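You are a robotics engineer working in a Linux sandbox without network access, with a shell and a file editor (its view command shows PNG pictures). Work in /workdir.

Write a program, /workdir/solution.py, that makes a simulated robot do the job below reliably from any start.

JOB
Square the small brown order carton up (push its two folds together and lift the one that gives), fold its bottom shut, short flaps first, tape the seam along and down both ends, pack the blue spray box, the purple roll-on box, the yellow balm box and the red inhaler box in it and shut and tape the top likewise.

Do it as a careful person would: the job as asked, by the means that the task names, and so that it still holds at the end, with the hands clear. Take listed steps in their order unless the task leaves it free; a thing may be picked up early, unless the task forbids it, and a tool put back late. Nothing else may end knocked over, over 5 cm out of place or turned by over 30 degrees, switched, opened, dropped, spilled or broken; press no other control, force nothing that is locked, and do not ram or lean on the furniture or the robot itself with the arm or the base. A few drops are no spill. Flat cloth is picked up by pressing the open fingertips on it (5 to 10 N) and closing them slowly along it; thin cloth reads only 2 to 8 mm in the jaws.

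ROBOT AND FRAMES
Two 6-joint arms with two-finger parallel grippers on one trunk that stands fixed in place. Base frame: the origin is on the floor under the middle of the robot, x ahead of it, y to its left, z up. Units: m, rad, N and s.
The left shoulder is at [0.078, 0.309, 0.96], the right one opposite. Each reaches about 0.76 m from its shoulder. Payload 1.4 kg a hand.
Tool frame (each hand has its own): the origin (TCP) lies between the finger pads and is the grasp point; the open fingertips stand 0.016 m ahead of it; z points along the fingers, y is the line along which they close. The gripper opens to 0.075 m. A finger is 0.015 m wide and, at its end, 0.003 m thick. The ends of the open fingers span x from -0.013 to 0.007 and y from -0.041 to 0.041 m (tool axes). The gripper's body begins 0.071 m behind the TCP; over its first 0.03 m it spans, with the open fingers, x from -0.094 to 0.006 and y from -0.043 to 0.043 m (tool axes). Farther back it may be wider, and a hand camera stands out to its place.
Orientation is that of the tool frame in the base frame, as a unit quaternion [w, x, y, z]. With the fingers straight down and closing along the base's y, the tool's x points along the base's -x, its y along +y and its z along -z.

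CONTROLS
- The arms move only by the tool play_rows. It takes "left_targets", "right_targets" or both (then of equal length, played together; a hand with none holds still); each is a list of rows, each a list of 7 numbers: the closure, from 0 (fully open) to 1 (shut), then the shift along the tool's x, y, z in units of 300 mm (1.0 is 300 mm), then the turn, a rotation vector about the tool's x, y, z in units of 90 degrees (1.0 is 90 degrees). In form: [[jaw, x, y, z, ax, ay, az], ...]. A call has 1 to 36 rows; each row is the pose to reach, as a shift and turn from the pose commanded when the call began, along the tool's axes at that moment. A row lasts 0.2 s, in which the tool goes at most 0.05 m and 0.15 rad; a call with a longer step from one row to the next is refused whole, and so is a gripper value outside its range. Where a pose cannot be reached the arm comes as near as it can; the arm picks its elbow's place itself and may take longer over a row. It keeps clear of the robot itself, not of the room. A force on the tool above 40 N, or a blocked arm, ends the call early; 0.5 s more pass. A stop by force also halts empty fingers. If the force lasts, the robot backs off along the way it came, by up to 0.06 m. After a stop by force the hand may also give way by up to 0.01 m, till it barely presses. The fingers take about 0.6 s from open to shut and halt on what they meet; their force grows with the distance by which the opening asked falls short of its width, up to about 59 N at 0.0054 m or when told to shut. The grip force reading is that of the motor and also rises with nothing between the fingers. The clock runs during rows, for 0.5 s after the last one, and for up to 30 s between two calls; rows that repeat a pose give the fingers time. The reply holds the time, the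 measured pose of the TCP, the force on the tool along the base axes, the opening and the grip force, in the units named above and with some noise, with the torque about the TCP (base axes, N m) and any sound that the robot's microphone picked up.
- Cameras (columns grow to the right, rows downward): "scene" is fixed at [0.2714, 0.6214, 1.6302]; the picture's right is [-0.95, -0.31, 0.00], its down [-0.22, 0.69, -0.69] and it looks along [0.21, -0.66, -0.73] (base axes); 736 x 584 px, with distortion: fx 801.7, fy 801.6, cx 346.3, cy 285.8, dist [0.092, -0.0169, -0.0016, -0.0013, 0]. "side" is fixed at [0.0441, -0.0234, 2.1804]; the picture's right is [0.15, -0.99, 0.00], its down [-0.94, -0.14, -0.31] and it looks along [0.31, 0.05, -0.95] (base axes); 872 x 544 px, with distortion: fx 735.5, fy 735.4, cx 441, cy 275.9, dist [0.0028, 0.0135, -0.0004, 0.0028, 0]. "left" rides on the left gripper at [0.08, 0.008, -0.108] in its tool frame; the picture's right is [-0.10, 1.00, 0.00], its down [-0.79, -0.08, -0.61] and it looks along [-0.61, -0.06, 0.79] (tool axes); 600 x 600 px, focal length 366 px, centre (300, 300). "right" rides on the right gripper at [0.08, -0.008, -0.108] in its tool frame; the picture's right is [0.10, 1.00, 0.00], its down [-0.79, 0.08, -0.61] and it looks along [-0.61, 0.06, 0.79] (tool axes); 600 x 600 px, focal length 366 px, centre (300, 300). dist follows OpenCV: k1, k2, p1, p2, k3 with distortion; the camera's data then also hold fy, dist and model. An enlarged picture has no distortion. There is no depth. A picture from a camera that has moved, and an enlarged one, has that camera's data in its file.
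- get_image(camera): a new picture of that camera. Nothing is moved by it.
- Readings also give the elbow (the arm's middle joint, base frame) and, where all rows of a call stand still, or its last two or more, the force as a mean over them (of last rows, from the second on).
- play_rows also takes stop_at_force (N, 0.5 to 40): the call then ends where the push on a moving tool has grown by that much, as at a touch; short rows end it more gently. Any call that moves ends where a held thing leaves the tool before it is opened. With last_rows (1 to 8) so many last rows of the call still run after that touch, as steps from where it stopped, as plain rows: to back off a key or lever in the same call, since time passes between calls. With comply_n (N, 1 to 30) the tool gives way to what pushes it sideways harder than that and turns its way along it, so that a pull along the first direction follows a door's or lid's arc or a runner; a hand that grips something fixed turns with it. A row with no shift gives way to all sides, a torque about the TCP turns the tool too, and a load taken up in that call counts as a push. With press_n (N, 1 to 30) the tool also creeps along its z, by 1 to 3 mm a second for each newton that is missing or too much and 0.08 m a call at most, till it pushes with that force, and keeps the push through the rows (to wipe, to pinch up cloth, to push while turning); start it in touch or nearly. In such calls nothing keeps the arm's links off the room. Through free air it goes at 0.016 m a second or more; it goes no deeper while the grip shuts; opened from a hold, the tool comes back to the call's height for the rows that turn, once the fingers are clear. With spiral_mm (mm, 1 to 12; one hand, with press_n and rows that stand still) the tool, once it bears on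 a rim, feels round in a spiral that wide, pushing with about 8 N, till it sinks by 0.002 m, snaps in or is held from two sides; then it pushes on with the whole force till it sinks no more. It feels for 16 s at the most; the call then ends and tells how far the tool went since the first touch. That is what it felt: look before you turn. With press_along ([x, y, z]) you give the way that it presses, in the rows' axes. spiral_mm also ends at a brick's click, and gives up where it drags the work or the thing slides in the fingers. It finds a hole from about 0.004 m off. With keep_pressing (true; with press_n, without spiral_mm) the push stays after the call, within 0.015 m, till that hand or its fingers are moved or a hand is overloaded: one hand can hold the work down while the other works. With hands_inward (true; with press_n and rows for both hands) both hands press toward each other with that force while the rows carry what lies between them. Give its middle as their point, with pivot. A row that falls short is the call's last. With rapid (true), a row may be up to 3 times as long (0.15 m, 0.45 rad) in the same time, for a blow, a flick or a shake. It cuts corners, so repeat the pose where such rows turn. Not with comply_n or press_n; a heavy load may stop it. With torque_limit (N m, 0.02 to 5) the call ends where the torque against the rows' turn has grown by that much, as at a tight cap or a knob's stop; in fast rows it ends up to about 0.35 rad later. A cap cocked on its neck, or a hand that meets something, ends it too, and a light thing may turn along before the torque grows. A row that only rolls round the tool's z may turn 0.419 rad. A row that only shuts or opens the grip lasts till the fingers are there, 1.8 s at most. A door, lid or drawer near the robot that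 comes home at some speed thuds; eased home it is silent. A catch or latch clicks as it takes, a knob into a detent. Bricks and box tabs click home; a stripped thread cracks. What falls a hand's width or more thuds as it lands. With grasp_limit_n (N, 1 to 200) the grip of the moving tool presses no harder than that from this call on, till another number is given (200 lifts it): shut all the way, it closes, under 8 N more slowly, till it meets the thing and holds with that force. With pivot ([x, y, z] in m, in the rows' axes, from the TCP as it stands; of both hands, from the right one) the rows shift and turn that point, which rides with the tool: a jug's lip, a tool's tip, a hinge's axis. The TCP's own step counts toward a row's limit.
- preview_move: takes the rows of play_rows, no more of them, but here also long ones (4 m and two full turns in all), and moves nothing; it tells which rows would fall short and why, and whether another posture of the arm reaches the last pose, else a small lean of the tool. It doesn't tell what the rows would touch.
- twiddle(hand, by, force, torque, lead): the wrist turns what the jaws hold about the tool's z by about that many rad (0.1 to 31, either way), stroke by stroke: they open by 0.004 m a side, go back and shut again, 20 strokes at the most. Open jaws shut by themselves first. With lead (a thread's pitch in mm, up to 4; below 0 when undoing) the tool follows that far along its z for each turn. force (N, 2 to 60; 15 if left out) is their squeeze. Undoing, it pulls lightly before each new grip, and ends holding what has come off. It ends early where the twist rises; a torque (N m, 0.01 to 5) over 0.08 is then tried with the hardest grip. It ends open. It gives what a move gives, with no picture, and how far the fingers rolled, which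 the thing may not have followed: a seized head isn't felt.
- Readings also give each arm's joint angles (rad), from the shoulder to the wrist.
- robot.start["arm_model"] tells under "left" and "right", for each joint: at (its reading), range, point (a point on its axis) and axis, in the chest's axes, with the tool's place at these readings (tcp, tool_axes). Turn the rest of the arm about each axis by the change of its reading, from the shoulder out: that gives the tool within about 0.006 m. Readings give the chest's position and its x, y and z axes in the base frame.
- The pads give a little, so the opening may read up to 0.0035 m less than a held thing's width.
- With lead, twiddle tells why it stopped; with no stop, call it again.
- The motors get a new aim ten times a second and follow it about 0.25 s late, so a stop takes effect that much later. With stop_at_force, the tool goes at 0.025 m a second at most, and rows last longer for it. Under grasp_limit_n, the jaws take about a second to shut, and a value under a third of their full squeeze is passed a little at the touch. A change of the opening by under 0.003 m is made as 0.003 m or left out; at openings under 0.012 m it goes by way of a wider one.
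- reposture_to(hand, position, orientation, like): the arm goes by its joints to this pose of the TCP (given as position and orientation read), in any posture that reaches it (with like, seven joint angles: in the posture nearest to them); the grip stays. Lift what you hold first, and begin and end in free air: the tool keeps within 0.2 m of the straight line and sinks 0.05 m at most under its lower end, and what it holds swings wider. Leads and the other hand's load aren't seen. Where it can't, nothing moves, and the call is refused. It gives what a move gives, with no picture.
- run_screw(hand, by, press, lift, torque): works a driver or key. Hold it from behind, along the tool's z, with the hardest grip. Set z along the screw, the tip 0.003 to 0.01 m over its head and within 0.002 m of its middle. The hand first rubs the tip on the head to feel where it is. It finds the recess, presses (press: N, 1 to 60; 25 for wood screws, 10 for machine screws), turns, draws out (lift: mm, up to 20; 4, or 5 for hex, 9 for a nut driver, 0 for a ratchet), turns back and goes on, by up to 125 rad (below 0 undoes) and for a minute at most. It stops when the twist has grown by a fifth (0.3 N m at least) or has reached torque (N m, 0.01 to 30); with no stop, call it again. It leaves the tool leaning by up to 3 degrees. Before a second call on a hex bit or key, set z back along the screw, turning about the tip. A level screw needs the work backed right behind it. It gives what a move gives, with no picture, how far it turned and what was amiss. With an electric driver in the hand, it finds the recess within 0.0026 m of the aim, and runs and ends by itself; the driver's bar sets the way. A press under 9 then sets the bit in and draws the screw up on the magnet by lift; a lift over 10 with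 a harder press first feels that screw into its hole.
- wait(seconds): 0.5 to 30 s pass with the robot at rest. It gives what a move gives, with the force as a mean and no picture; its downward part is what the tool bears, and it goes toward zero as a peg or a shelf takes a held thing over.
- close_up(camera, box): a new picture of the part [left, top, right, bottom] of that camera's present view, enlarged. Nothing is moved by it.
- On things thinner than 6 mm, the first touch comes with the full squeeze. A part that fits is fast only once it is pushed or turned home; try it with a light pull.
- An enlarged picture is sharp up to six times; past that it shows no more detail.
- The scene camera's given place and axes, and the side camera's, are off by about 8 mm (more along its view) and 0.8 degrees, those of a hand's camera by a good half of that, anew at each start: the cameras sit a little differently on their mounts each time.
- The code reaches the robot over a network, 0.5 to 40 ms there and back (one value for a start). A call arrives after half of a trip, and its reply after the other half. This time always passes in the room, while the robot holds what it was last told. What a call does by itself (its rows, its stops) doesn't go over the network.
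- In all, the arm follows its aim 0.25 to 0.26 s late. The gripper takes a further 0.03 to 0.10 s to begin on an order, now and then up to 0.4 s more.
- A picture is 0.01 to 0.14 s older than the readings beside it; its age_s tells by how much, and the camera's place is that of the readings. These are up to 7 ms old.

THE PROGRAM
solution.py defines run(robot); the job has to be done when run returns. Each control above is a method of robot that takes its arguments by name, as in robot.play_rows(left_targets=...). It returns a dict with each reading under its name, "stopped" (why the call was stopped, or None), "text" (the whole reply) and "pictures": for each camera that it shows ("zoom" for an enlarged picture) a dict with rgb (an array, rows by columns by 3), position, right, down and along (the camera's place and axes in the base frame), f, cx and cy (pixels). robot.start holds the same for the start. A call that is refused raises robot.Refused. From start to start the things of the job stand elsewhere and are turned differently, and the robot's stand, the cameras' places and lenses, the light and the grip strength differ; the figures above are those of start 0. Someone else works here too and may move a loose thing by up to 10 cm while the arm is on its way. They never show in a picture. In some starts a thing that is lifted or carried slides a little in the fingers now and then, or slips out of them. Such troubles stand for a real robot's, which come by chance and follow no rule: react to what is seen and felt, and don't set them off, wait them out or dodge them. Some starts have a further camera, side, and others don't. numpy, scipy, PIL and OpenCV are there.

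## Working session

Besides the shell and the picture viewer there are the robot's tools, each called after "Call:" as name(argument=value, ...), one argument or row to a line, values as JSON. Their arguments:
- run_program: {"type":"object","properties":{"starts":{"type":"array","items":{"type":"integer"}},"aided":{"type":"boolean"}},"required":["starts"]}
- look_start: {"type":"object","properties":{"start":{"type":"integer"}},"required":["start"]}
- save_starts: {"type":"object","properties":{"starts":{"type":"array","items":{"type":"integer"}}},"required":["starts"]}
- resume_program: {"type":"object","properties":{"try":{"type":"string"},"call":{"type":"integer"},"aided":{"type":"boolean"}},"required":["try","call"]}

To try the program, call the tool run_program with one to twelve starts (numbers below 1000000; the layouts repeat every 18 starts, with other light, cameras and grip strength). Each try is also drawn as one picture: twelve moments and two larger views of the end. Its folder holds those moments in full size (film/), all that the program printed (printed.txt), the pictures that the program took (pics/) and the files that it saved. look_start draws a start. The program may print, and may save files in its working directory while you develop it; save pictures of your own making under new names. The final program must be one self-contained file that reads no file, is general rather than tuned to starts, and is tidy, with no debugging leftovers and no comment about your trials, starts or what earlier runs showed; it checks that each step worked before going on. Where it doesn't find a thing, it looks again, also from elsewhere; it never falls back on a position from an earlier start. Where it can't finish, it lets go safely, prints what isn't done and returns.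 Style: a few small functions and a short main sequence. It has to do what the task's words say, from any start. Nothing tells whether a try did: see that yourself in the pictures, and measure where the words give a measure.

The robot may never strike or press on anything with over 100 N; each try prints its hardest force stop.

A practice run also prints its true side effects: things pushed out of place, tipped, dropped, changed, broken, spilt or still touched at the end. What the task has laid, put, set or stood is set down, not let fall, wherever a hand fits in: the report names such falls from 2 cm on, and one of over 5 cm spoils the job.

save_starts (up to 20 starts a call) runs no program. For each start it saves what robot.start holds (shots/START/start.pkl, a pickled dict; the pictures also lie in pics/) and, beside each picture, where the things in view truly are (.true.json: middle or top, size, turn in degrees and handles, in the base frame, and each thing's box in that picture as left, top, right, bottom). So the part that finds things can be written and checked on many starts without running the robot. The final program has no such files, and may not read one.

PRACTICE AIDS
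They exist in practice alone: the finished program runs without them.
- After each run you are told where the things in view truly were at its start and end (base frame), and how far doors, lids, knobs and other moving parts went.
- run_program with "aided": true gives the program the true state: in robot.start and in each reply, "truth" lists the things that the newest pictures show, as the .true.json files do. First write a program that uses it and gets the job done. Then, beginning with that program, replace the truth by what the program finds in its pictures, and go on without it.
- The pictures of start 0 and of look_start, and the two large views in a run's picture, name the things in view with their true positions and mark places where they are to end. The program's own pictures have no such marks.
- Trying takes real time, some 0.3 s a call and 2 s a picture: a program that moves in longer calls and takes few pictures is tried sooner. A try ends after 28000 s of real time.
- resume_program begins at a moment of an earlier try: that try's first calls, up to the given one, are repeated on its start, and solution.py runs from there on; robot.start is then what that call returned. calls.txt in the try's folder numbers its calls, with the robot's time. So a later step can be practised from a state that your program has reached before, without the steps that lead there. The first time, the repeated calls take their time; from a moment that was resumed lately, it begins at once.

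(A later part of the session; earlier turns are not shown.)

```bash
cd /workdir; cat src/p8_tape.py src/p8b_pack.py src/p9_main.py
```

```text
# ---------------------------------------------------------------------------- the tape gun

GUN_MIDDLE, GUN_PLAN = np.array([0.025, -0.005, 0]), (0.31, 0.125)
GUN_BALLS = np.concatenate([[np.r_[ROLL + 0.028 * way(angle), 0.03] for angle in range(0, 360, 60)],
                            chain([-0.14, -0.017, 0, 0.019], [-0.03, -0.017, 0, 0.019], 5),
                            chain([0.128, -0.037, -0.011, 0.018], [0.128, -0.037, 0.011, 0.018], 2)])
GUN_LOAD, GUN_JAWS = (GUN_BALLS, GUN_MIDDLE, 4), 0.045


def gun_grip(heading, lean, along=-0.06):
    return pose([along, HANDLE[1], -0.006], facing(heading, 90 - lean))


WORK_GRIP = gun_grip(180, 0)
SHIFT_GRIPS = [gun_grip(0, lean, along) for lean, along in ((22, -0.06), (32, -0.06), (42, -0.06), (50, -0.06), (16, -0.053))]


def best_gun_grip(bot, grips, *spots):
    """The first of the grips that serves well at all spots, if any does."""
    options = np.array([on_table(spot, GUN_LEVEL + lift) for spot in spots for lift in (0, 0.05)]) @ np.array(grips)[:, None]
    scores = bot.right.rate(options, ignore=('gun',), opening=GUN_JAWS)
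    return next((grip for grip, score in zip(grips, scores) if score > 0.004), None)


def track_gun(bot, *arms):
    spot = bot.places['gun']
    search_gun(bot, [bot.look(arm) for arm in arms] + bot.look_fixed(on_table(spot, GUN_LEVEL)[:3, 3], 0.25), spot)


def holds_gun(bot):
    return abs(bot.right.reading('opening') - 0.024) < 0.008


def pick_gun(bot, grip):
    """Grips and lifts the tape gun; false if it is not where it was."""
    right, start = bot.right, bot.places['gun']
    hover(right, on_table(start, GUN_LEVEL) @ grip, GUN_JAWS)
    track_gun(bot, right)
    if not near_spot(bot.places['gun'], start, 0.012, 5):
        return False
    T = on_table(bot.places['gun'], GUN_LEVEL) @ grip
    right.move(right.raised(T, 0.045))
    right.settle()
    right.move(T, step=0.008)
    right.settle(rounds=2)
    right.set_jaws(0, grasp_limit_n=200)
    check(holds_gun(bot), 'the tape gun was not gripped')
    del bot.obstacles['gun']
    right.held = 'gun'
    right.bear(grip, *GUN_LOAD)
    right.move(shifted(T, 0.01 * Z), step=0.004)
    right.move(right.raised(T, 0.05), right.raised(T, 0.11), step=0.015)
    return True


def lay_gun_down(bot, spot):
    right, T = bot.right, on_table(spot, GUN_LEVEL) @ bot.right.grip
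    right.travel(right.raised(T, 0.11))
    right.move(right.raised(T, 0.05), shifted(T, 0.015 * Z), step=0.012)
    right.settle(rounds=1)
    right.move(T, step=0.003)
    let_go(right, GUN_JAWS)
    bot.places['gun'], bot.obstacles['gun'] = spot, gun_bulk(on_table(spot, GUN_LEVEL))
    right.move(right.raised(T, 0.045), right.raised(T, 0.09), step=0.015)
    track_gun(bot, right)


def parking_spots(bot):
    """Where the gun is out of the way and the wrist can turn far enough for the working grip."""
    spots = np.array([spot_of(pose(bot.right.shoulder + r * way(azimuth), turn(Z, azimuth + swing)) @ pose(-WORK_GRIP[:3, 3]))
                      for r in np.arange(0.26, 0.45, 0.03) for azimuth in range(-105, -15, 4) for swing in (73, 80, 90)])
    gap, inside = footing(bot, spots, GUN_PLAN, ('gun',))
    apart = np.linalg.norm((spots - work_spot(bot))[:, :2], axis=1)
    return spots[np.argsort(-np.minimum(gap, 0.04) - 5 * np.minimum(inside - 0.1, 0) - 0.1 * np.minimum(apart, 0.36))][:40]


def shift_gun(bot, goals):
    """Carries the gun to the first goal that one grip will do for."""
    grips = ((goal, best_gun_grip(bot, SHIFT_GRIPS, bot.places['gun'], goal)) for goal in goals)
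    goal, grip = next((found for found in grips if found[1] is not None), (None, None))
    check(grip is not None, 'there is no way to move the tape gun')
    if pick_gun(bot, grip):
        bot.places.setdefault('home', bot.places['gun'])
        lay_gun_down(bot, goal)


def take_gun(bot):
    for _ in range(5):
        if best_gun_grip(bot, [WORK_GRIP], bot.places['gun']) is None:
            shift_gun(bot, (spot for spot in parking_spots(bot) if best_gun_grip(bot, [WORK_GRIP], spot) is not None))
        elif pick_gun(bot, WORK_GRIP):
            bot.places.setdefault('home', bot.places['gun'])
            return
    raise Trouble('the tape gun could not be taken')


def return_gun(bot):
    for _ in range(4):
        if near_spot(bot.places['gun'], bot.places['home'], 0.02, 10):
            return
        shift_gun(bot, [bot.places['home'] + [0, 0, swing] for swing in (0, -5, 5)])
    raise Trouble('the tape gun is not back in its place')


# ---------------------------------------------------------------------------- taping

END, CREST = LONG / 2 + CARD + 0.012, TOP + CARD / 2 + 0.012    # where the roller's middle runs
TAPE_END = TOP - 0.047


def gun_pose(x, z, tilt):
    """The gun in the carton's frame, with its roller at x and z and its handle tilt above level."""
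    R = np.column_stack([-X, Z, Y]) @ turn(Z, -tilt)
    return pose([x, 0, z] - R @ ROLLER, R)


def gauge_gun(bot):
    check(holds_gun(bot), 'the tape gun has slipped out of the fingers')
    bot.right.bear(gauge(bot.right, gun_shape(np.eye(4)), ('orange', 'red'), bot.left), *GUN_LOAD)


def roll(bot, K, x, z, tilt, force, bearing=None, counter=None, **how):
    """Takes the roller to x and z, where it pushes with force; the left hand may push with counter.

    If it bears on the carton along an axis, its place along the others is corrected.
    """
    pushes = {bot.right: (K[:3, :3] @ force, at(inverse(bot.right.grip), ROLLER))}
    if counter is not None:
        pushes[bot.left] = (K[:3, :3] @ counter, TIP)
    bot.move({arm: [K @ gun_pose(x, z, tilt) @ bot.right.grip] * (arm is bot.right) for arm in pushes}, pushes=pushes,
             **{'step': 0.005, 'angle': 2, **how})
    if bearing is not None:
        bot.right.settle(ignore=[K[:3, :3] @ bearing], rounds=2, tolerance=0.004)


def hold_far_flap(bot, K):
    """The left fingertips steady the carton beside the tape's way."""
    left = bot.left
    tools = [facing(heading, pitch, spin) for heading in (150, 142, 135, 128, 120)
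             for pitch, spin in ((50, 0), (50, -60), (45, -90), (35, -90))]
    choices = list(itertools.product((0.01, 0.025, 0.04, 0.055, -0.02), (-0.052, -0.06), [R for R in tools if takes_hold(-R[2])]))
    holds = [K @ tip_at([x, y, TOP + CARD / 2], R, meeting_point(-R[2])) for x, y, R in choices]
    costs = [0.03 * abs(x) + 0.1 * abs(y) + 0.005 * R[2, 2] for x, y, R in choices]
    way_on = [K @ gun_pose(*place) for place in ((0, CREST, 78), (0.085, CREST, 42), (END, TOP, 40), (END, TAPE_END, 38))]
    with supposing(bot, gun=joined([gun_bulk(G) for G in way_on])):
        above, hold = left.choose([[shifted(T, 0.025 * Z), T] for T in holds], costs, ignore=('carton',), opening=0)
    left.travel(above, 0)
    left.move(shifted(hold, 0.008 * Z), step=0.008)
    left.settle(rounds=2)
    left.press(-12 * Z, hold, step=0.004)


def lay_tape(bot):
    """Runs the roller up one end, along the seam and down the other end, and pulls the tape off."""
    left, right = bot.arms
    right.travel(standing_pose(bot) @ gun_pose(-END - 0.035, CREST + 0.02, 83) @ bot.right.grip)
    track_carton(bot, left, loose=3)
    K = standing_pose(bot)
    gauge_gun(bot)
    roll(bot, K, -END - 0.012, TAPE_END, 83, 0 * X, step=0.012)
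    right.settle()
    roll(bot, K, -END, TAPE_END, 83, [7, 0, 0], X, [-3.5, 0, -14])
    roll(bot, K, -END, TOP - 0.01, 83, [7, 0, 1.5], X)
    roll(bot, K, -END, TOP, 83, [2, 0, 1.5], None, [-1, 0, -12])
    roll(bot, K, -END + 0.004, CREST - 0.002, 83, [1.5, 0, 0])
    roll(bot, K, -0.095, CREST, 81, [1.5, 0, -3], Z)
    for x, tilt in ((-0.088, 80), (-0.05, 79), (-0.01, 78)):
        roll(bot, K, x, CREST, tilt, [1.5, 0, -10], Z)
    left.press(0 * Z)
    left.move_by(K[:3, :3] @ [0.03, 0, 0.03], step=0.01)
    hold_far_flap(bot, K)
    for x, tilt in ((0.025, 65), (0.06, 51), (0.088, 40)):
        roll(bot, K, x, CREST, tilt, [1.5, 0, -10], Z)
    roll(bot, K, 0.096, CREST, 38, [1.5, 0, -3], Z)
    roll(bot, K, END, CREST - 0.003, 37, [1.5, 0, -1])
    roll(bot, K, END, TOP - 0.008, 37, [-1, 0, -1.5], X)
    roll(bot, K, END, TOP - 0.012, 37, [-6, 0, -1.5], None, [3.5, 0, -14])
    roll(bot, K, END, TAPE_END, 36, [-6, 0, -1.5])
    roll(bot, K, END, TAPE_END, 36, 0 * X, None, [0, 0, -12])
    roll(bot, K, END + 0.04, TAPE_END, 42, 0 * X)
    left.press(0 * Z)
    bot.move({arm: [arm.raised(arm.goal, 0.06)] for arm in bot.arms}, step=0.012)
    rest(left)


def tape_contrast(view, T):
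    """How much stronger the colour is at a frame on the carton than beside it, if the view shows that."""
    points = at(T, np.array(list(itertools.product((-0.004, 0, 0.004), (-0.05, -0.04, -0.01, 0, 0.01, 0.04, 0.05), [0]))))
    if not view.shows(points).all() or unit(view.place[:3, 3] - T[:3, 3]) @ T[:3, 2] < 0.25:
        return -1
    rgb = view.sample(view.rgb, view.project(points)).reshape(3, 7, 3)
    saturation = 1 - rgb.min(-1) / (rgb.max(-1) + 1)
    return np.median(saturation[:, 2:5]) - np.median(saturation[:, [0, 1, 5, 6]])


def check_tape(bot):
    """Makes sure that tape lies all along the seam and down both ends."""
    patches = [pose([x, 0, TOP + CARD / 2]) for x in np.linspace(-0.088, 0.088, 7)]
    patches += [pose([side * (LONG / 2 + CARD), 0, TOP - drop], turn(Y, 90 * side)) for side in (-1, 1) for drop in (0.015, 0.035)]
    best, last = np.full(len(patches), -1.0), dict.fromkeys(bot.arms)
    for _ in range(3):
        for arm in bot.arms:
            heading = bot.places['carton'][2] + 90 - 90 * arm.side
            last[arm] = look_at(arm, at(standing_pose(bot), [-0.07 * arm.side, 0, TOP]), last[arm], distances=(0.22, 0.45),
                                slopes=(22, 55), headings=(heading - 50, heading + 50))
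        views = list(last.values()) + bot.look_fixed(at(standing_pose(bot), TOP * Z), 0.25)
        check(accept_carton(bot, fit_carton(bot, bot.places['carton'], [90] * 4, views, 0.015, 2)), 'the flaps are not shut')
        best = np.max([best] + [[tape_contrast(view, standing_pose(bot) @ T) for T in patches] for view in views], 0)
        if best.min() > 0.08:
            return
    raise Trouble('the tape does not lie all along the seam and down both ends')


def shut_and_tape(bot):
    stand_up(bot)
    fold_flaps(bot)
    take_gun(bot)
    lay_tape(bot)
    lay_gun_down(bot, bot.places['gun'])
    check_tape(bot)
    bot.seams += 1


# ---------------------------------------------------------------------------- turning over and packing

def laying_over(bot, goal):
    """The clamp that lays the taped carton down at goal; it holds beside the middle, so the weight helps."""
    contact, rolls = np.array([LONG / 2 + CARD, 0.056, -0.011]), (0, 20, 45, 75, 90, 90, 90)
    bulk = blocks((pose((TOP - LEGS) / 2 * Z), (LONG + 2 * CARD, WIDE + 2 * CARD, TOP + LEGS)))
    heading, axis = bot.places['carton'][2], contact * [0, 1, 1]
    first, last = at(standing_pose(bot), axis), at(lying_pose(goal + [0, 0, 180], 90), axis)
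    frames = [tip_at(first + share * (last - first) + lift * Z,
                     turn(Z, heading + share * wrap(goal[2] - heading, 180)) @ turn(X, roll), axis)
              for roll, share, lift in zip(rolls, (0, 0.1, 0.3, 0.65, 1, 1, 1), (0, 0.04, 0.065, 0.06, 0.04, 0.012, 0))]
    return Clamp(bot, 'carton', bulk, contact, frames, rolls, 0.025, OPEN), goal


def lay_over(bot):
    """Both hands take the carton by its ends and lay it down with its open end toward the robot."""
    goals = [free_spot_near(bot, ideal, 0.1, 0.025, (LONG + 0.01, LONG_WALL + FLAP))
             for ideal in ((0.4, -0.19, -100), (0.4, -0.15, -100), (0.4, -0.17, -88))]
    for _ in range(2):
        track_carton(bot, *bot.arms, loose=3)
        clamp, goal = max((laying_over(bot, goal) for goal in goals), key=lambda found: found[0].score)
        check(clamp.score > 0, 'the carton cannot be laid down where it is')
        clamp.hover()
    clamp.play(4.5, 0.9)
    put_lying_carton(bot, goal, 90)
    track_lying_carton(bot, *bot.arms)


def turn_over(bot):
    if not bot.upright:
        lay_over(bot)
    stand_up(bot)


PACK_GRIPS, PACK_JAWS = box_grips([(flip, -0.035, 0) for flip in (0, 180)], 0.016), 0.043
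FLOOR, RIM = 2 * CARD - TOP, LEGS + TOP - 2 * CARD
SLOTS = ((0.05, 0.075, 10), (-0.05, -0.075, -10), (0.005, 0.03, 0), (-0.022, -0.028, 0))    # way in, place and lean


def across(x, y, height, lean=0):
    """A box across the carton, in its frame, that high above its floor."""
    return pose([x, y, FLOOR + height + abs(way(lean)[1]) * BOX[1] / 2], turn(Y, -lean) @ turn(Z, -90))


def pack_scores(bot, colour, spots):
    """For a box at each spot, how well either of the grips that fit into the carton can be had."""
    boxes = np.array([[on_table(spot, lift) for lift in (0, 0.05)] for spot in spots])
    options = boxes[:, None] @ PACK_GRIPS[:, None]
    return bot.right.rate(options.reshape(-1, 2, 4, 4), ignore=(colour,), opening=0.06).reshape(-1, 2)


def pack_spot(bot):
    """Where the carton is to stand so as not to hide a box from the right hand."""
    for aside in (0, 0.04, 0.07, 0.1):
        spot = work_spot(bot, aside)
        with supposing(bot, carton=standing_carton(bot, np.r_[spot, 90, 0, 0, 0, 0])):
            if all(carry_grip(bot.right, c, bot.places[c])[0] > 0.005 for c in unpacked(bot)):
                return spot
    return work_spot(bot, 0.07)


def bring_box_near(bot, colour):
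    shoulder = bot.right.shoulder * [1, 1, 0]
    goals = np.array([np.r_[(shoulder + r * way(azimuth))[:2], azimuth + swing]
                      for r in np.arange(0.26, 0.52, 0.02) for azimuth in range(-60, 20, 4) for swing in (0, 25, -25)])
    gap, inside = footing(bot, goals, BOX, (colour,))
    merit = np.minimum(gap, 0.05) + np.minimum(inside, 0.07) + 3 * pack_scores(bot, colour, goals).max(1)
    move = carry_to_any(bot, bot.right, colour, goals[np.argsort(-merit)[:40]], margin=0.015)
    check(move, 'there is no way to bring the %s box near' % colour)
    carry_box(bot, *move)


def lower_box(bot, colour, entry, place, lean):
    """Puts the box that the right hand holds into the carton."""
    right, start = bot.right, bot.places['carton']

    def tool(x, y, height, lean=0):
        B = standing_pose(bot) @ across(x, y, height, lean)
        return B @ pose(0, turn(Z, 180 * (right.grip[0, 0] > 0))) @ right.grip

    right.travel(right.raised(tool(entry, 0, RIM), 0.035))
    track_carton(bot, right, loose=4)
    check(near_spot(bot.places['carton'], start, 0.02, 8), 'the carton has moved')
    right.bear(gauge(right, blocks((pose(BOX[2] / 2 * Z), BOX)), (colour, 'white')), *BOX_LOAD)
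    between = FLAP / 2 * (way(bot.flaps[FAR]) - way(bot.flaps[NEAR]))[1]
    right.move(right.raised(tool(entry, between, RIM), 0.012), step=0.012)
    right.settle()
    right.move(right.raised(tool(entry, between, RIM - 0.02), 0), tool(entry, 0, 0.09, lean / 2), tool(entry, 0, 0.015, lean), step=0.008)
    right.move(tool(place, 0, 0.012, lean), step=0.006)
    right.settle(rounds=1)
    right.move(tool(place, 0, 0, lean), step=0.003)
    check((right.place - right.goal)[2, 3] < 0.012, 'the %s box does not go down into the carton' % colour)
    let_go(right, PACK_JAWS)
    bot.packed.append(colour)
    right.move(backed(right.goal, 0.025), step=0.005)
    right.move(tool(entry, 0, 0.06), right.raised(tool(entry, 0, 0.12), 0.03), step=0.015)


def seen_inside(bot, colours):
    """Those of the boxes that show in the carton from above."""
    K, found, view = standing_pose(bot), set(), None
    tops = at(K, np.array(list(itertools.product(np.arange(-0.09, 0.091, 0.004), np.arange(-0.05, 0.051, 0.01), [FLOOR + BOX[2]]))))
    for _ in range(3):
        if len(found) < len(colours):
            view = look_at(bot.right, at(K, TOP * Z), view, distances=(0.2, 0.4), slopes=(65, 89), margin=0.025)
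            found |= {colour for colour in colours if view.share(tops, colour)[0] > 0.06}
    return [colour for colour in colours if colour in found]


def pack_boxes(bot):
    """Stands the boxes across the carton, those at its ends first."""
    for _ in range(16):
        colours = unpacked(bot)
        if not colours:
            bot.packed = seen_inside(bot, bot.packed)
            return check(not unpacked(bot), 'not all boxes are in the carton')
        if any(bot.flat[colour] for colour in colours):
            store_boxes(bot)
        drag_carton(bot, pack_spot(bot))
        colour = min(colours, key=lambda c: np.linalg.norm(bot.places[c][:2] - bot.right.shoulder[:2]))
        scores = pack_scores(bot, colour, [bot.places[colour]])[0]
        if scores.max() < 0.006:
            bring_box_near(bot, colour)
        elif pick_box(bot, bot.right, colour, PACK_GRIPS[scores.argmax()], 0.06, 0.1):
            lower_box(bot, colour, *SLOTS[len(bot.packed)])
    raise Trouble('the boxes could not be packed')


# ---------------------------------------------------------------------------- trouble

def withdraw(arm):
    """Takes a hand back, or up if it holds something, till it is clear of everything."""
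    path = [arm.goal]
    for _ in range(8):
        path.append(arm.raised(path[-1], 0.025) if arm.held else arm.raised(backed(path[-1], 0.025), 0.005))
    q, room = arm.solve(path)
    gaps = np.where(np.minimum.accumulate(room) > -0.03, np.minimum(arm.clearance(q), 0.015), -1)
    if gaps[2] > -1 and arm.clearance(q[0]) < 0.03:
        arm.move(*path[1:gaps[2:].argmax() + 3], step=0.012)


def free_hands(bot):
    """Lets go of the carton, sets down what is carried and brings both hands to rest."""
    for arm in bot.right, bot.left:
        arm.press(0 * Z)
        if not arm.held or arm.reading('opening') < 0.015:
            let_go(arm, min(arm.reading('opening') + 0.015, OPEN))
        withdraw(arm)
    for arm in sorted(bot.arms, key=lambda arm: bool(arm.held)):
        if arm.held == 'gun':
            lay_gun_down(bot, bot.places['gun'])
        elif arm.held:
            set_box_down(bot, arm, bot.places[arm.held], 0.048)
        rest(arm)


def take_stock(bot):
    """Looks at all things anew."""
    find_carton(bot)
    track_gun(bot)
    if bot.upright and not bot.lying:
        bot.packed += seen_inside(bot, [colour for colour in unpacked(bot) if colour not in bot.obstacles])
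    for colour in unpacked(bot):
        track_box(bot, colour)


def attempt(bot, step, tries=5):
    """Whether a step could be done; after any trouble it is begun again from what is seen then."""
    for count in range(tries):
        try:
            if count:
                free_hands(bot)
            if count and 'unknown' not in bot.obstacles:
                take_stock(bot)
            step(bot)
            return True
        except Exception as trouble:
            print('Trouble:', trouble)
    return False


# ---------------------------------------------------------------------------- the job

STEPS = [('get its bearings', calibrate), ('find the things', survey), ('slide the carton aside', shift_carton_aside),
         ('stand the boxes aside', store_boxes), ('square the carton', square_carton), ('stand it up', stand_up),
         ('shut and tape its bottom', shut_and_tape), ('turn it over', turn_over), ('pack the boxes', pack_boxes),
         ('shut and tape its top', shut_and_tape), ('put the tape gun back', return_gun)]


def run(robot):
    bot = Bot(robot)
    undone = [name for name, _ in itertools.dropwhile(lambda step: attempt(bot, step[1]), STEPS)]
    attempt(bot, free_hands, 2)
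    if undone and 'home' in bot.places:
        attempt(bot, return_gun, 2)
    print('The robot did not: ' + '; '.join(undone) if undone else 'The carton is packed and taped shut.')
```

```bash
cd /workdir; cat src/p2_arm.py
```

```text
# ---------------------------------------------------------------------------- the arms

JOINT_LOW = np.array([-2.583, -1.536, 0.035, -1.536, 0.035, -2.059])
JOINT_HIGH = np.array([3.019, 2.059, 3.054, 1.536, 3.106, 2.059])
STIFFNESS = np.array([80, 80, 80, 10, 10, 10])
FRICTION = np.array([0.006, 0.020, 0.017, 0.013, 0.013, 0.013])    # angle by which a joint trails
DROOP = np.array([0, 0.002, 0.004, 0, 0, 0])
BACKLASH = np.radians([0.09, 0.09, 0.03, 0.17, 0.22, 0.25])
JOINT_NOISE = np.radians([0.1, 0.12, 0.12, 0.2, 0.2, 0.2])
CAMERAS = ('left', 'right', 'scene', 'side')
# how far off may be each arm's joints, foot and camera mount, and then each fixed camera
ERROR_SPREAD = np.r_[np.tile([8, 14, 8, 35, 20, 45, 8, 3, 4, 12, 12, 1, 5, 5, 5, 7, 7, 7], 2),
                     np.tile([9, 9, 9, 14, 14, 14], 2)] / 1000
UPPER_ARM, FOREARM, WRIST = 0.264, np.array([0.245, 0, 0.06]), 0.0741
FLANGE_TO_TOOL = pose([0.1662, 0, -0.044], turn(Y, 90))
OPEN = 0.075
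TIP = 0.016 * Z
TRUNK = blocks((pose([0.04, 0, 0.821]), (0.26, 0.88, 0.082)), (pose([-0.03, 0, 1.3]), (0.08, 0.08, 1)),
               (pose([0.06, 0.3, 0.92]), (0.11, 0.11, 0.11)),
               (pose([0.06, -0.3, 0.92]), (0.11, 0.11, 0.11)))
LINK_BALLS = (chain([0, 0, 0.12, 0.042], [0, 0, UPPER_ARM, 0.042], 4),
              chain([0.03, 0, 0.05, 0.04], [0.23, 0, 0.06, 0.034], 7),
              np.array([[0, 0, 0, 0.04], [0.05, 0, 0.03, 0.04], [0.074, 0, 0.07, 0.038]]),
              chain([-0.015, 0, 0, 0.038], [0.015, 0, 0, 0.038], 2))


def hand_balls(opening):
    balls = [chain([-0.044, 0, -0.11, 0.035], [-0.044, 0, -0.14, 0.035], 2),
             chain([0, 0, -0.112, 0.015], [0.06, 0, -0.112, 0.013], 4), [[0.082, 0, -0.112, 0.02]]]
    for side in (-1, 1):
        near, far = side * (opening / 2 + 0.002), side * (opening / 2 + 0.012)
        balls += [chain([0, near, 0.012, 0.005], [-0.006, far, -0.055, 0.013], 6),
                  chain([-0.016, near, -0.003, 0.006], [-0.082, far, -0.06, 0.013], 5),
                  chain([-0.075, side * 0.028, -0.086, 0.021], [-0.012, side * 0.028, -0.086, 0.021], 3)]
    return np.concatenate(balls)


def gap_between_arms(*arms):
    """Given their balls; the robot keeps its links farther apart than its hands."""
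    return gap_to_balls(*(balls + np.outer(np.arange(balls.shape[-2]) < 16, [0, 0, 0, 0.015]) for balls in arms))


def tip_at(point, R, offset=TIP):
    """The tool pose that puts the fingertips, or another point of the tool, at point."""
    return pose(point - R @ offset, R)


def backed(T, distance):
    return T @ pose(-distance * Z)


def meeting_point(inward):
    """The point of the shut fingertips that meets a surface, given the way into it in the tool's axes."""
    return np.array([-0.001, 0, 0.016]) + [0.007, 0.003, 0] * np.clip(5 * inward, -1, 1)


def takes_hold(inward):
    """Whether the fingers' ends meet that surface; their edges and backs would slide on it."""
    roots = np.array([[x, y, -0.05] for x in (0.006, -0.094) for y in (-0.024, 0.024)]) - meeting_point(inward)
    return (roots @ inward).max() < -0.018 and 0.9 * inward[0] + 0.45 * abs(inward[1]) - inward[2] < -0.15


def hinge(axis, angle, offset):
    T = np.zeros(np.shape(angle) + (4, 4))
    i, j = (axis + 1) % 3, (axis + 2) % 3
    T[..., axis, axis] = T[..., 3, 3] = 1
    T[..., i, i] = T[..., j, j] = np.cos(angle)
    T[..., j, i], T[..., i, j] = np.sin(angle), -np.sin(angle)
    T[..., :3, 3] = offset
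    return T


class Arm:
    """An arm's geometry, calibration and present orders. Joints and poses are the true ones."""

    def __init__(self, bot, name):
        self.bot, self.name = bot, name
        self.side = 1 if name == 'right' else -1
        self.shoulder = np.array([0.06, -0.3 * self.side, 0.96])
        self.opening, self.cargo, self.offsets = OPEN, np.zeros((0, 4)), np.zeros(6)
        self.weight, self.held = (np.zeros(3), TIP), None
        self.restart()
        self.lens = inverse(self.command) @ View(bot.readings['pictures'][name]).stated
        self.calibrate(np.zeros(18))

    def calibrate(self, errors):
        """Errors of the six joints, of the arm's foot and of the camera's mount."""
        self.aim, self.offsets = self.aim + errors[:6] - self.offsets, errors[:6]
        self.foot, self.mount = self.fixtures(errors)

    def fixtures(self, errors):
        return nudged(pose(self.shoulder), errors[6:12]) @ pose(-self.shoulder), nudged(self.lens, errors[12:])

    @property
    def stated(self):
        w, x, y, z = self.reading('orientation')
        return pose(self.reading('position'), Rotation.from_quat([x, y, z, w]).as_matrix())

    def restart(self):
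        """Takes the place where the arm is as the one it was told."""
        self.lead, self.trim, self.push = np.zeros(6), np.zeros(6), (np.zeros(3), TIP)
        self.command, self.aim = self.stated, self.joints

    def confirm(self):
        """Tells the robot outright to be where it is, since rows only say how to go on from the last one."""
        position, orientation, like = (self.reading(what).tolist() for what in ('position', 'orientation', 'joint angles'))
        self.command = self.stated
        with contextlib.suppress(self.bot.robot.Refused):
            self.bot.readings = self.bot.robot.reposture_to(hand=self.name, position=position, orientation=orientation, like=like)

    def reading(self, what):
        return np.array(self.bot.readings[self.name + '_' + what])

    @property
    def encoders(self):
        return np.delete(self.reading('joint angles'), 2) - BACKLASH * self.lead / FRICTION

    @property
    def joints(self):
        return self.encoders + self.offsets

    @property
    def place(self):
        return self.tool(self.joints)

    @property
    def busy(self):
        return self.push[0].any() or self.weight[0].any()

    @property
    def goal(self):
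        return self.tool(self.aim)

    def links(self, q):
        q = np.moveaxis(np.asarray(q), -1, 0)
        upper = hinge(2, self.side * q[0], self.shoulder) @ hinge(1, q[1], 0.02 * X)
        fore = upper @ hinge(1, q[2] - np.pi / 2, UPPER_ARM * Z)
        wrist = fore @ hinge(1, q[3], FOREARM)
        flange = wrist @ hinge(2, self.side * (np.pi / 2 - q[4]), WRIST * X)
        return upper, fore, wrist, flange, flange @ hinge(0, self.side * q[5], 0) @ FLANGE_TO_TOOL

    def tool(self, q):
        return self.foot @ self.links(q)[-1]

    def solve(self, T):
        """The joints for one pose or many, and how far they are from their limits."""
        F = inverse(self.foot) @ np.asarray(T) @ inverse(FLANGE_TO_TOOL)
        x, y, z = np.moveaxis(F[..., :3, 3] - self.shoulder, -1, 0)
        azimuth = np.arctan2(y, x)
        M = hinge(2, -azimuth, 0) @ F
        pitch, roll = np.arctan2(-M[..., 2, 0], M[..., 0, 0]), np.arctan2(-M[..., 1, 2], M[..., 1, 1])
        out, up = np.hypot(x, y) - 0.02 - WRIST * np.cos(pitch), z + WRIST * np.sin(pitch)
        a, b, span = UPPER_ARM, np.linalg.norm(FOREARM), np.hypot(out, up)
        bend = np.arccos(np.clip((span ** 2 - a * a - b * b) / (2 * a * b), -1, 1))
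        lift = np.arctan2(out, up) - np.arctan2(b * np.sin(bend), a + b * np.cos(bend))
        elbow = bend + np.arctan2(FOREARM[2], FOREARM[0])
        q = np.stack([self.side * azimuth, lift, elbow, wrap(pitch - lift - elbow + np.pi / 2, 2 * np.pi),
                      np.pi / 2 - self.side * np.arcsin(np.clip(M[..., 1, 0], -1, 1)), self.side * roll], -1)
        room = np.minimum(q - self.offsets - JOINT_LOW, JOINT_HIGH - q + self.offsets).min(-1)
        return q, np.minimum(room, (a + b - span - 0.003) * 10)

    def jacobian(self, q):
        T = self.tool(q + np.r_[np.zeros((1, 6)), 1e-5 * np.eye(6)])
        spin = T[1:, :3, :3] @ T[0, :3, :3].T
        return np.c_[T[1:, :3, 3] - T[0, :3, 3], spin[:, [2, 0, 1], [1, 2, 0]]].T / 1e-5

    def balls(self, q, opening=None):
        hand = np.r_[hand_balls(self.opening if opening is None else opening), self.cargo]
        parts = [np.concatenate([local[:, :3] @ F[..., :3, :3].swapaxes(-1, -2) + F[..., None, :3, 3],
                                 np.broadcast_to(local[:, 3:], F.shape[:-2] + (len(local), 1))], -1)
                 for local, F in zip(LINK_BALLS + (hand,), self.foot @ np.array(self.links(q)))]
        return np.concatenate(parts, -2)

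    def clearance(self, q, ignore=(), opening=None, alone=False, touch=None):
        """The gap to the nearest thing not named in ignore; the fingers' ends may meet the shape touch."""
        balls = self.balls(q, opening)
        shapes = [shape for name, shape in self.bot.obstacles.items() if name not in ignore]
        gap = gap_to_shape(balls, joined(shapes + [TRUNK]))
        upper_arm = np.stack([balls[..., 0, :] + k * (balls[..., 1, :] - balls[..., 0, :]) for k in range(-2, 3)], -2)
        gap = np.minimum(gap, gap_to_balls(balls[..., 16:, :], upper_arm) - 0.025)
        if touch is not None:
            gap = np.minimum(gap, gap_to_shape(balls[..., balls.reshape(-1, *balls.shape[-2:])[0, :, 3] > 0.009, :], touch))
        other = self.bot.left if self.side > 0 else self.bot.right
        return gap if alone else np.minimum(gap, gap_between_arms(balls, other.balls(other.joints)))

    def rate(self, options, alone=True, **how):
        """For each series of poses its least gap, or a tenth of its joints' room; 0.02 is plenty."""
        q, room = self.solve(options)
        scores = np.minimum(room.min(1) / 10, 0.02)
        good = np.flatnonzero(scores > 0)
        for part in np.array_split(good, len(good) // 100 + 1) if len(good) else ():
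            scores[part] = np.minimum(scores[part], self.clearance(q[part], alone=alone, **how).min(1))
        return scores

    def choose(self, options, costs=0, **how):
        """The series of poses that has enough room and costs least."""
        options = np.array(options)
        scores = self.rate(options, **how)
        best = (np.minimum(scores, 0.012) - costs - (scores < 0)).argmax()
        check(scores[best] >= 0, 'the %s arm has no room for its work' % self.name)
        return options[best]

    def raised(self, T, height):
        """T lifted, and leaned outward as far as the wrist needs it."""
        T = shifted(T, height * Z)
        axis = np.cross(T[:3, 3] - self.shoulder, Z)
        options = np.array([turned(T, axis, angle, T[:3, 3]) for angle in range(0, 45, 2)])
        return options[np.minimum(self.solve(options)[1], 0.06).argmax()]

    def order(self, q):
        """The pose to command for the joints q, with friction and loads allowed for."""
        self.lead = np.clip(self.lead + 4 * (q - self.aim), -FRICTION, FRICTION)
        self.aim, R, J = q, self.tool(q)[:3, :3], self.jacobian(q)
        wrench = sum(np.r_[force, np.cross(R @ point, force)] for force, point in (self.weight, self.push))
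        strain = self.trim + J.T @ wrench / STIFFNESS
        # an order that lies too far beyond the hand for its force would count as a blocked arm
        strain /= max(1, (np.linalg.norm(J[:3] @ strain) - 0.0033 * np.linalg.norm(wrench[:3])) / 0.052)
        told = q - self.offsets + self.lead * (1 + BACKLASH / FRICTION) - DROOP + strain
        told[2] = max(told[2], 0.32)
        return self.links(np.clip(told, JOINT_LOW + 0.005, JOINT_HIGH - 0.005))[-1]

    def correct(self, ignore=()):
        """Adds what the arm is short of its goal to its orders, except along the ways that it pushes."""
        J = self.jacobian(self.aim)
        miss = J @ (self.aim - self.joints)
        swing = np.cross(miss[3:], self.goal[:3, :3] @ self.push[1])
        for direction in ignore:
            miss[:3] -= ((miss[:3] + swing) @ direction) * direction
        short = np.linalg.solve(J, miss)
        short[np.abs(short) < 0.002] = 0
        back = short * self.lead < 0
        self.trim += np.where(back, 0.4, 0.8) * short
        self.trim *= min(1, 0.05 / max(np.linalg.norm(J[:3] @ self.trim), 1e-9))
        self.lead = np.where(back, np.sign(short) * FRICTION * 0.8, self.lead)
        return np.linalg.norm(miss[:3] + swing)

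    def move(self, *poses, **how):
        self.bot.move({self: poses}, **how)

    def move_by(self, shift, **how):
        self.move(shifted(self.goal, shift), **how)

    def settle(self, **how):
        self.bot.settle(self, **how)

    def press(self, force, *poses, point=TIP, **how):
        """Builds up a push on point of the tool, while it goes through the poses."""
        self.bot.move({self: poses}, pushes={self: (force, point)}, **how)

    def bear(self, grip, balls, middle, weight):
        """Takes on a load; grip is the tool's pose in the frame in which its balls and middle are given."""
        self.grip, self.cargo = grip, np.c_[at(inverse(grip), balls[:, :3]), balls[:, 3]]
        self.weight = (weight * Z, at(inverse(grip), middle))

    def set_jaws(self, opening, **how):
        self.opening = opening
        self.bot.send({self: [self.command]}, **how)

    def travel(self, T, opening=None, ignore=()):
        """Goes to T by a way round all known things."""
        goal, room = self.solve(T)
        check(room > -0.01, 'the %s arm cannot reach a pose' % self.name)
        self.opening = self.opening if opening is None else opening
        self.trim, self.push = np.zeros(6), (np.zeros(3), TIP)
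        orders = []
        for q in route(lambda q: self.clearance(q, ignore), self.aim, goal):
            count = int(np.abs(q - self.aim).max() / 0.1) + 1
            orders += [self.order(step) for step in np.linspace(self.aim, q, count + 1)[1:]]
        self.bot.send({self: orders})


def route(clearance, start, goal, margin=0.025):
    """Waypoints in joint space from start to goal, by way of up to two random postures."""
    ends = np.array([start, goal])
    tight = clearance(ends) - 0.003

    def free(a, b):
        q = np.linspace(a, b, int(np.abs(b - a).max() / 0.04) + 2)
        needed = (tight + 0.06 * np.abs(q[:, None] - ends).max(-1)).min(-1)
        return (clearance(q) > np.minimum(needed, margin)).all()

    def length(*path):
        return np.linalg.norm(np.diff([start, *path, goal], axis=0) * [2, 2, 2, 1, 1, 0.5], axis=1).sum()

    if free(start, goal):
        return [goal]
    random = np.random.default_rng(0)
    for spread in (0.15, 0.25, 0.35, 0.5, 0.5, 0.7):
        vias = start + random.uniform(-0.2, 1.2, (80, 1)).clip(0, 1) * (goal - start)
        vias = np.clip(vias + random.normal(0, spread, vias.shape), JOINT_LOW + 0.15, JOINT_HIGH - 0.15)
        vias = sorted(vias[(clearance(vias) > margin) & (vias[:, 2] > 0.5)], key=length)
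        firsts, lasts = [], []
        for q in vias:
            ways = free(start, q), free(q, goal)
            if all(ways):
                return [q, goal]
            firsts += [q] * int(ways[0])
            lasts += [q] * int(ways[1])
        for a, b in sorted(itertools.product(firsts, lasts), key=lambda pair: length(*pair))[:60]:
            if free(a, b):
                return [a, b, goal]
    raise Trouble('there is no free way for an arm')


class Bot:
    """Both arms, the cameras and what is known of the things around."""

    def __init__(self, robot):
        self.robot, self.readings = robot, robot.start
        self.arms = self.left, self.right = Arm(self, 'left'), Arm(self, 'right')
        self.obstacles, self.places = {}, {}
        self.errors, self.root = np.zeros(len(ERROR_SPREAD)), np.diag(ERROR_SPREAD)
        self.fixed = {name: View(picture, name) for name, picture in robot.start['pictures'].items()
                      if name in CAMERAS[2:]}
        self.tints, self.flat = {}, {}
        self.fold, self.flaps, self.lying, self.upright = 2, np.zeros(4), True, False
        self.seams, self.packed = 0, []

    def send(self, orders, **options):
        """Plays commanded poses, given as equally long lists by arm."""
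        paths = {arm: [arm.command] for arm in orders}
        for poses in zip(*orders.values()):
            count = int(max(steps_between(paths[arm][-1], T, 0.048, 8.3) for arm, T in zip(orders, poses))) + 1
            for arm, T in zip(orders, poses):
                paths[arm] += line(paths[arm][-1], T, count)
        for first in range(1, len(next(iter(paths.values()))), 36):
            rows = {}
            for arm, path in paths.items():
                local = inverse(arm.command) @ np.array(path[first:first + 36])
                rows[arm.name + '_targets'] = [
                    [1 - arm.opening / OPEN] + (T[:3, 3] / 0.3).tolist()
                    + (rotation_vector(T) / (np.pi / 2)).tolist() for T in local]
            reply = self.robot.play_rows(**rows, **options)
            for arm, path in paths.items():
                arm.command = path[first:first + 36][-1]
            self.take(reply, len(path) - 1)

    def take(self, reply, rows=1):
        """Notes a reply. A single row that fell short does no harm; any other early end is trouble."""
        self.readings = reply
        short = [arm for arm in self.arms if arm.name + ' hand out of reach' in reply['text']]
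        if reply['stopped'] or (short and rows > 1):
            for arm in self.arms:
                arm.restart()
                arm.confirm()
            raise Trouble('a move ended early: %s' % (reply['stopped'] or 'out of reach'))
        for arm in short:
            arm.confirm()

    def wait(self, seconds):
        self.take(self.robot.wait(seconds=seconds))

    def move(self, paths, step=0.025, angle=6, pushes=None, opening=None):
        """Moves hands together in straight lines through their poses; pushes grow on the way."""
        legs = max(1, *map(len, paths.values()))
        stops = {arm: ([arm.goal, *poses] + [(arm.goal, *poses)[-1]] * legs)[:legs + 1]
                 for arm, poses in paths.items()}
        counts = [int(max(steps_between(T[k], T[k + 1], step, angle) for T in stops.values())) + (3 if pushes else 1)
                  for k in range(legs)]
        plans = {arm: arm.solve(sum((line(T[k], T[k + 1], counts[k]) for k in range(legs)), []))
                 for arm, T in stops.items()}
        for arm, (_, room) in plans.items():
            check(room.min() > -0.04, 'the %s arm cannot follow a path' % arm.name)
        orders = {arm: [] for arm in plans}
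        for arm, (joints, _) in plans.items():
            force, point = (pushes or {}).get(arm, arm.push)
            arm.opening = arm.opening if opening is None else opening
            for q, present in zip(joints, np.linspace(arm.push[0], force, len(joints) + 1)[1:]):
                arm.push = (present, point)
                orders[arm].append(arm.order(q))
        self.send(orders)

    def settle(self, *arms, ignore=(), rounds=3, tolerance=0.0015):
        for _ in range(rounds):
            before = [(arm.lead, arm.trim.copy()) for arm in arms]
            if max([arm.correct(ignore) for arm in arms]) < tolerance:
                for arm, (lead, trim) in zip(arms, before):
                    arm.lead, arm.trim = lead, trim
                return
            self.send({arm: [arm.order(arm.aim)] for arm in arms})

    def eye(self, view, errors):
        """Where the camera of a view was, given the errors of arms and cameras."""
        k = CAMERAS.index(view.camera)
        if view.camera in self.fixed:
            whole = self.fixed[view.camera].stated
            return nudged(whole, errors[24 + 6 * k:][:6]) @ inverse(whole) @ view.stated
        arm, own = self.arms[k], errors[18 * k:][:18]
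        foot, mount = arm.fixtures(own)
        return foot @ arm.links(view.encoders + own[:6])[-1] @ mount

    def learn(self, shift, covariance):
        """Improves the calibration; both are given in units of its present doubt."""
        self.errors = self.errors + self.root @ shift
        self.root = self.root @ np.linalg.cholesky(covariance)
        for k, arm in enumerate(self.arms):
            arm.calibrate(self.errors[18 * k:][:18])
        for view in self.fixed.values():
            view.place = self.eye(view, self.errors)

    def view(self, picture, camera):
        view, k = View(picture, camera, self.tints.get(camera, 1)), CAMERAS.index(camera)
        view.encoders = self.arms[k].encoders if k < 2 else None
        view.place = self.eye(view, self.errors)
        view.rates = np.column_stack([difference(view.place, self.eye(view, self.errors + step)) / 1e-5
                                      for step in 1e-5 * np.eye(len(self.errors))])
        shake = view.rates[:, 18 * k:][:, :6] * JOINT_NOISE if k < 2 else np.zeros((6, 6))
        view.noise = np.linalg.cholesky(shake @ shake.T + 0.0004 ** 2 * np.eye(6))
        balls = np.concatenate([arm.balls(arm.joints)[:-len(arm.cargo) or None] for arm in self.arms])
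        view.blockers = np.c_[at(inverse(view.place), balls[:, :3]), balls[:, 3]]
        return view

    def look(self, arm):
        return self.view(self.robot.get_image(camera=arm.name)['pictures'][arm.name], arm.name)

    def look_fixed(self, target=None, radius=0.2):
        """Views of the fixed cameras, enlarged around target if there is one."""
        views = []
        for name, whole in self.fixed.items():
            if target is None:
                picture = self.robot.get_image(camera=name)['pictures'][name]
            else:
                size = np.array(whole.rgb.shape[1::-1])
                reach = radius * whole.focus[0] / np.linalg.norm(whole.place[:3, 3] - target)
                half = size / 2 * np.clip(2 * reach / size[1], 1 / 6, 0.99)
                middle = np.clip(whole.project(target), half, size - half)
                box = np.r_[middle - half, middle + half].astype(int).tolist()
                picture = self.robot.close_up(camera=name, box=box)['pictures']['zoom']
            views.append(self.view(picture, name))
        return views
```

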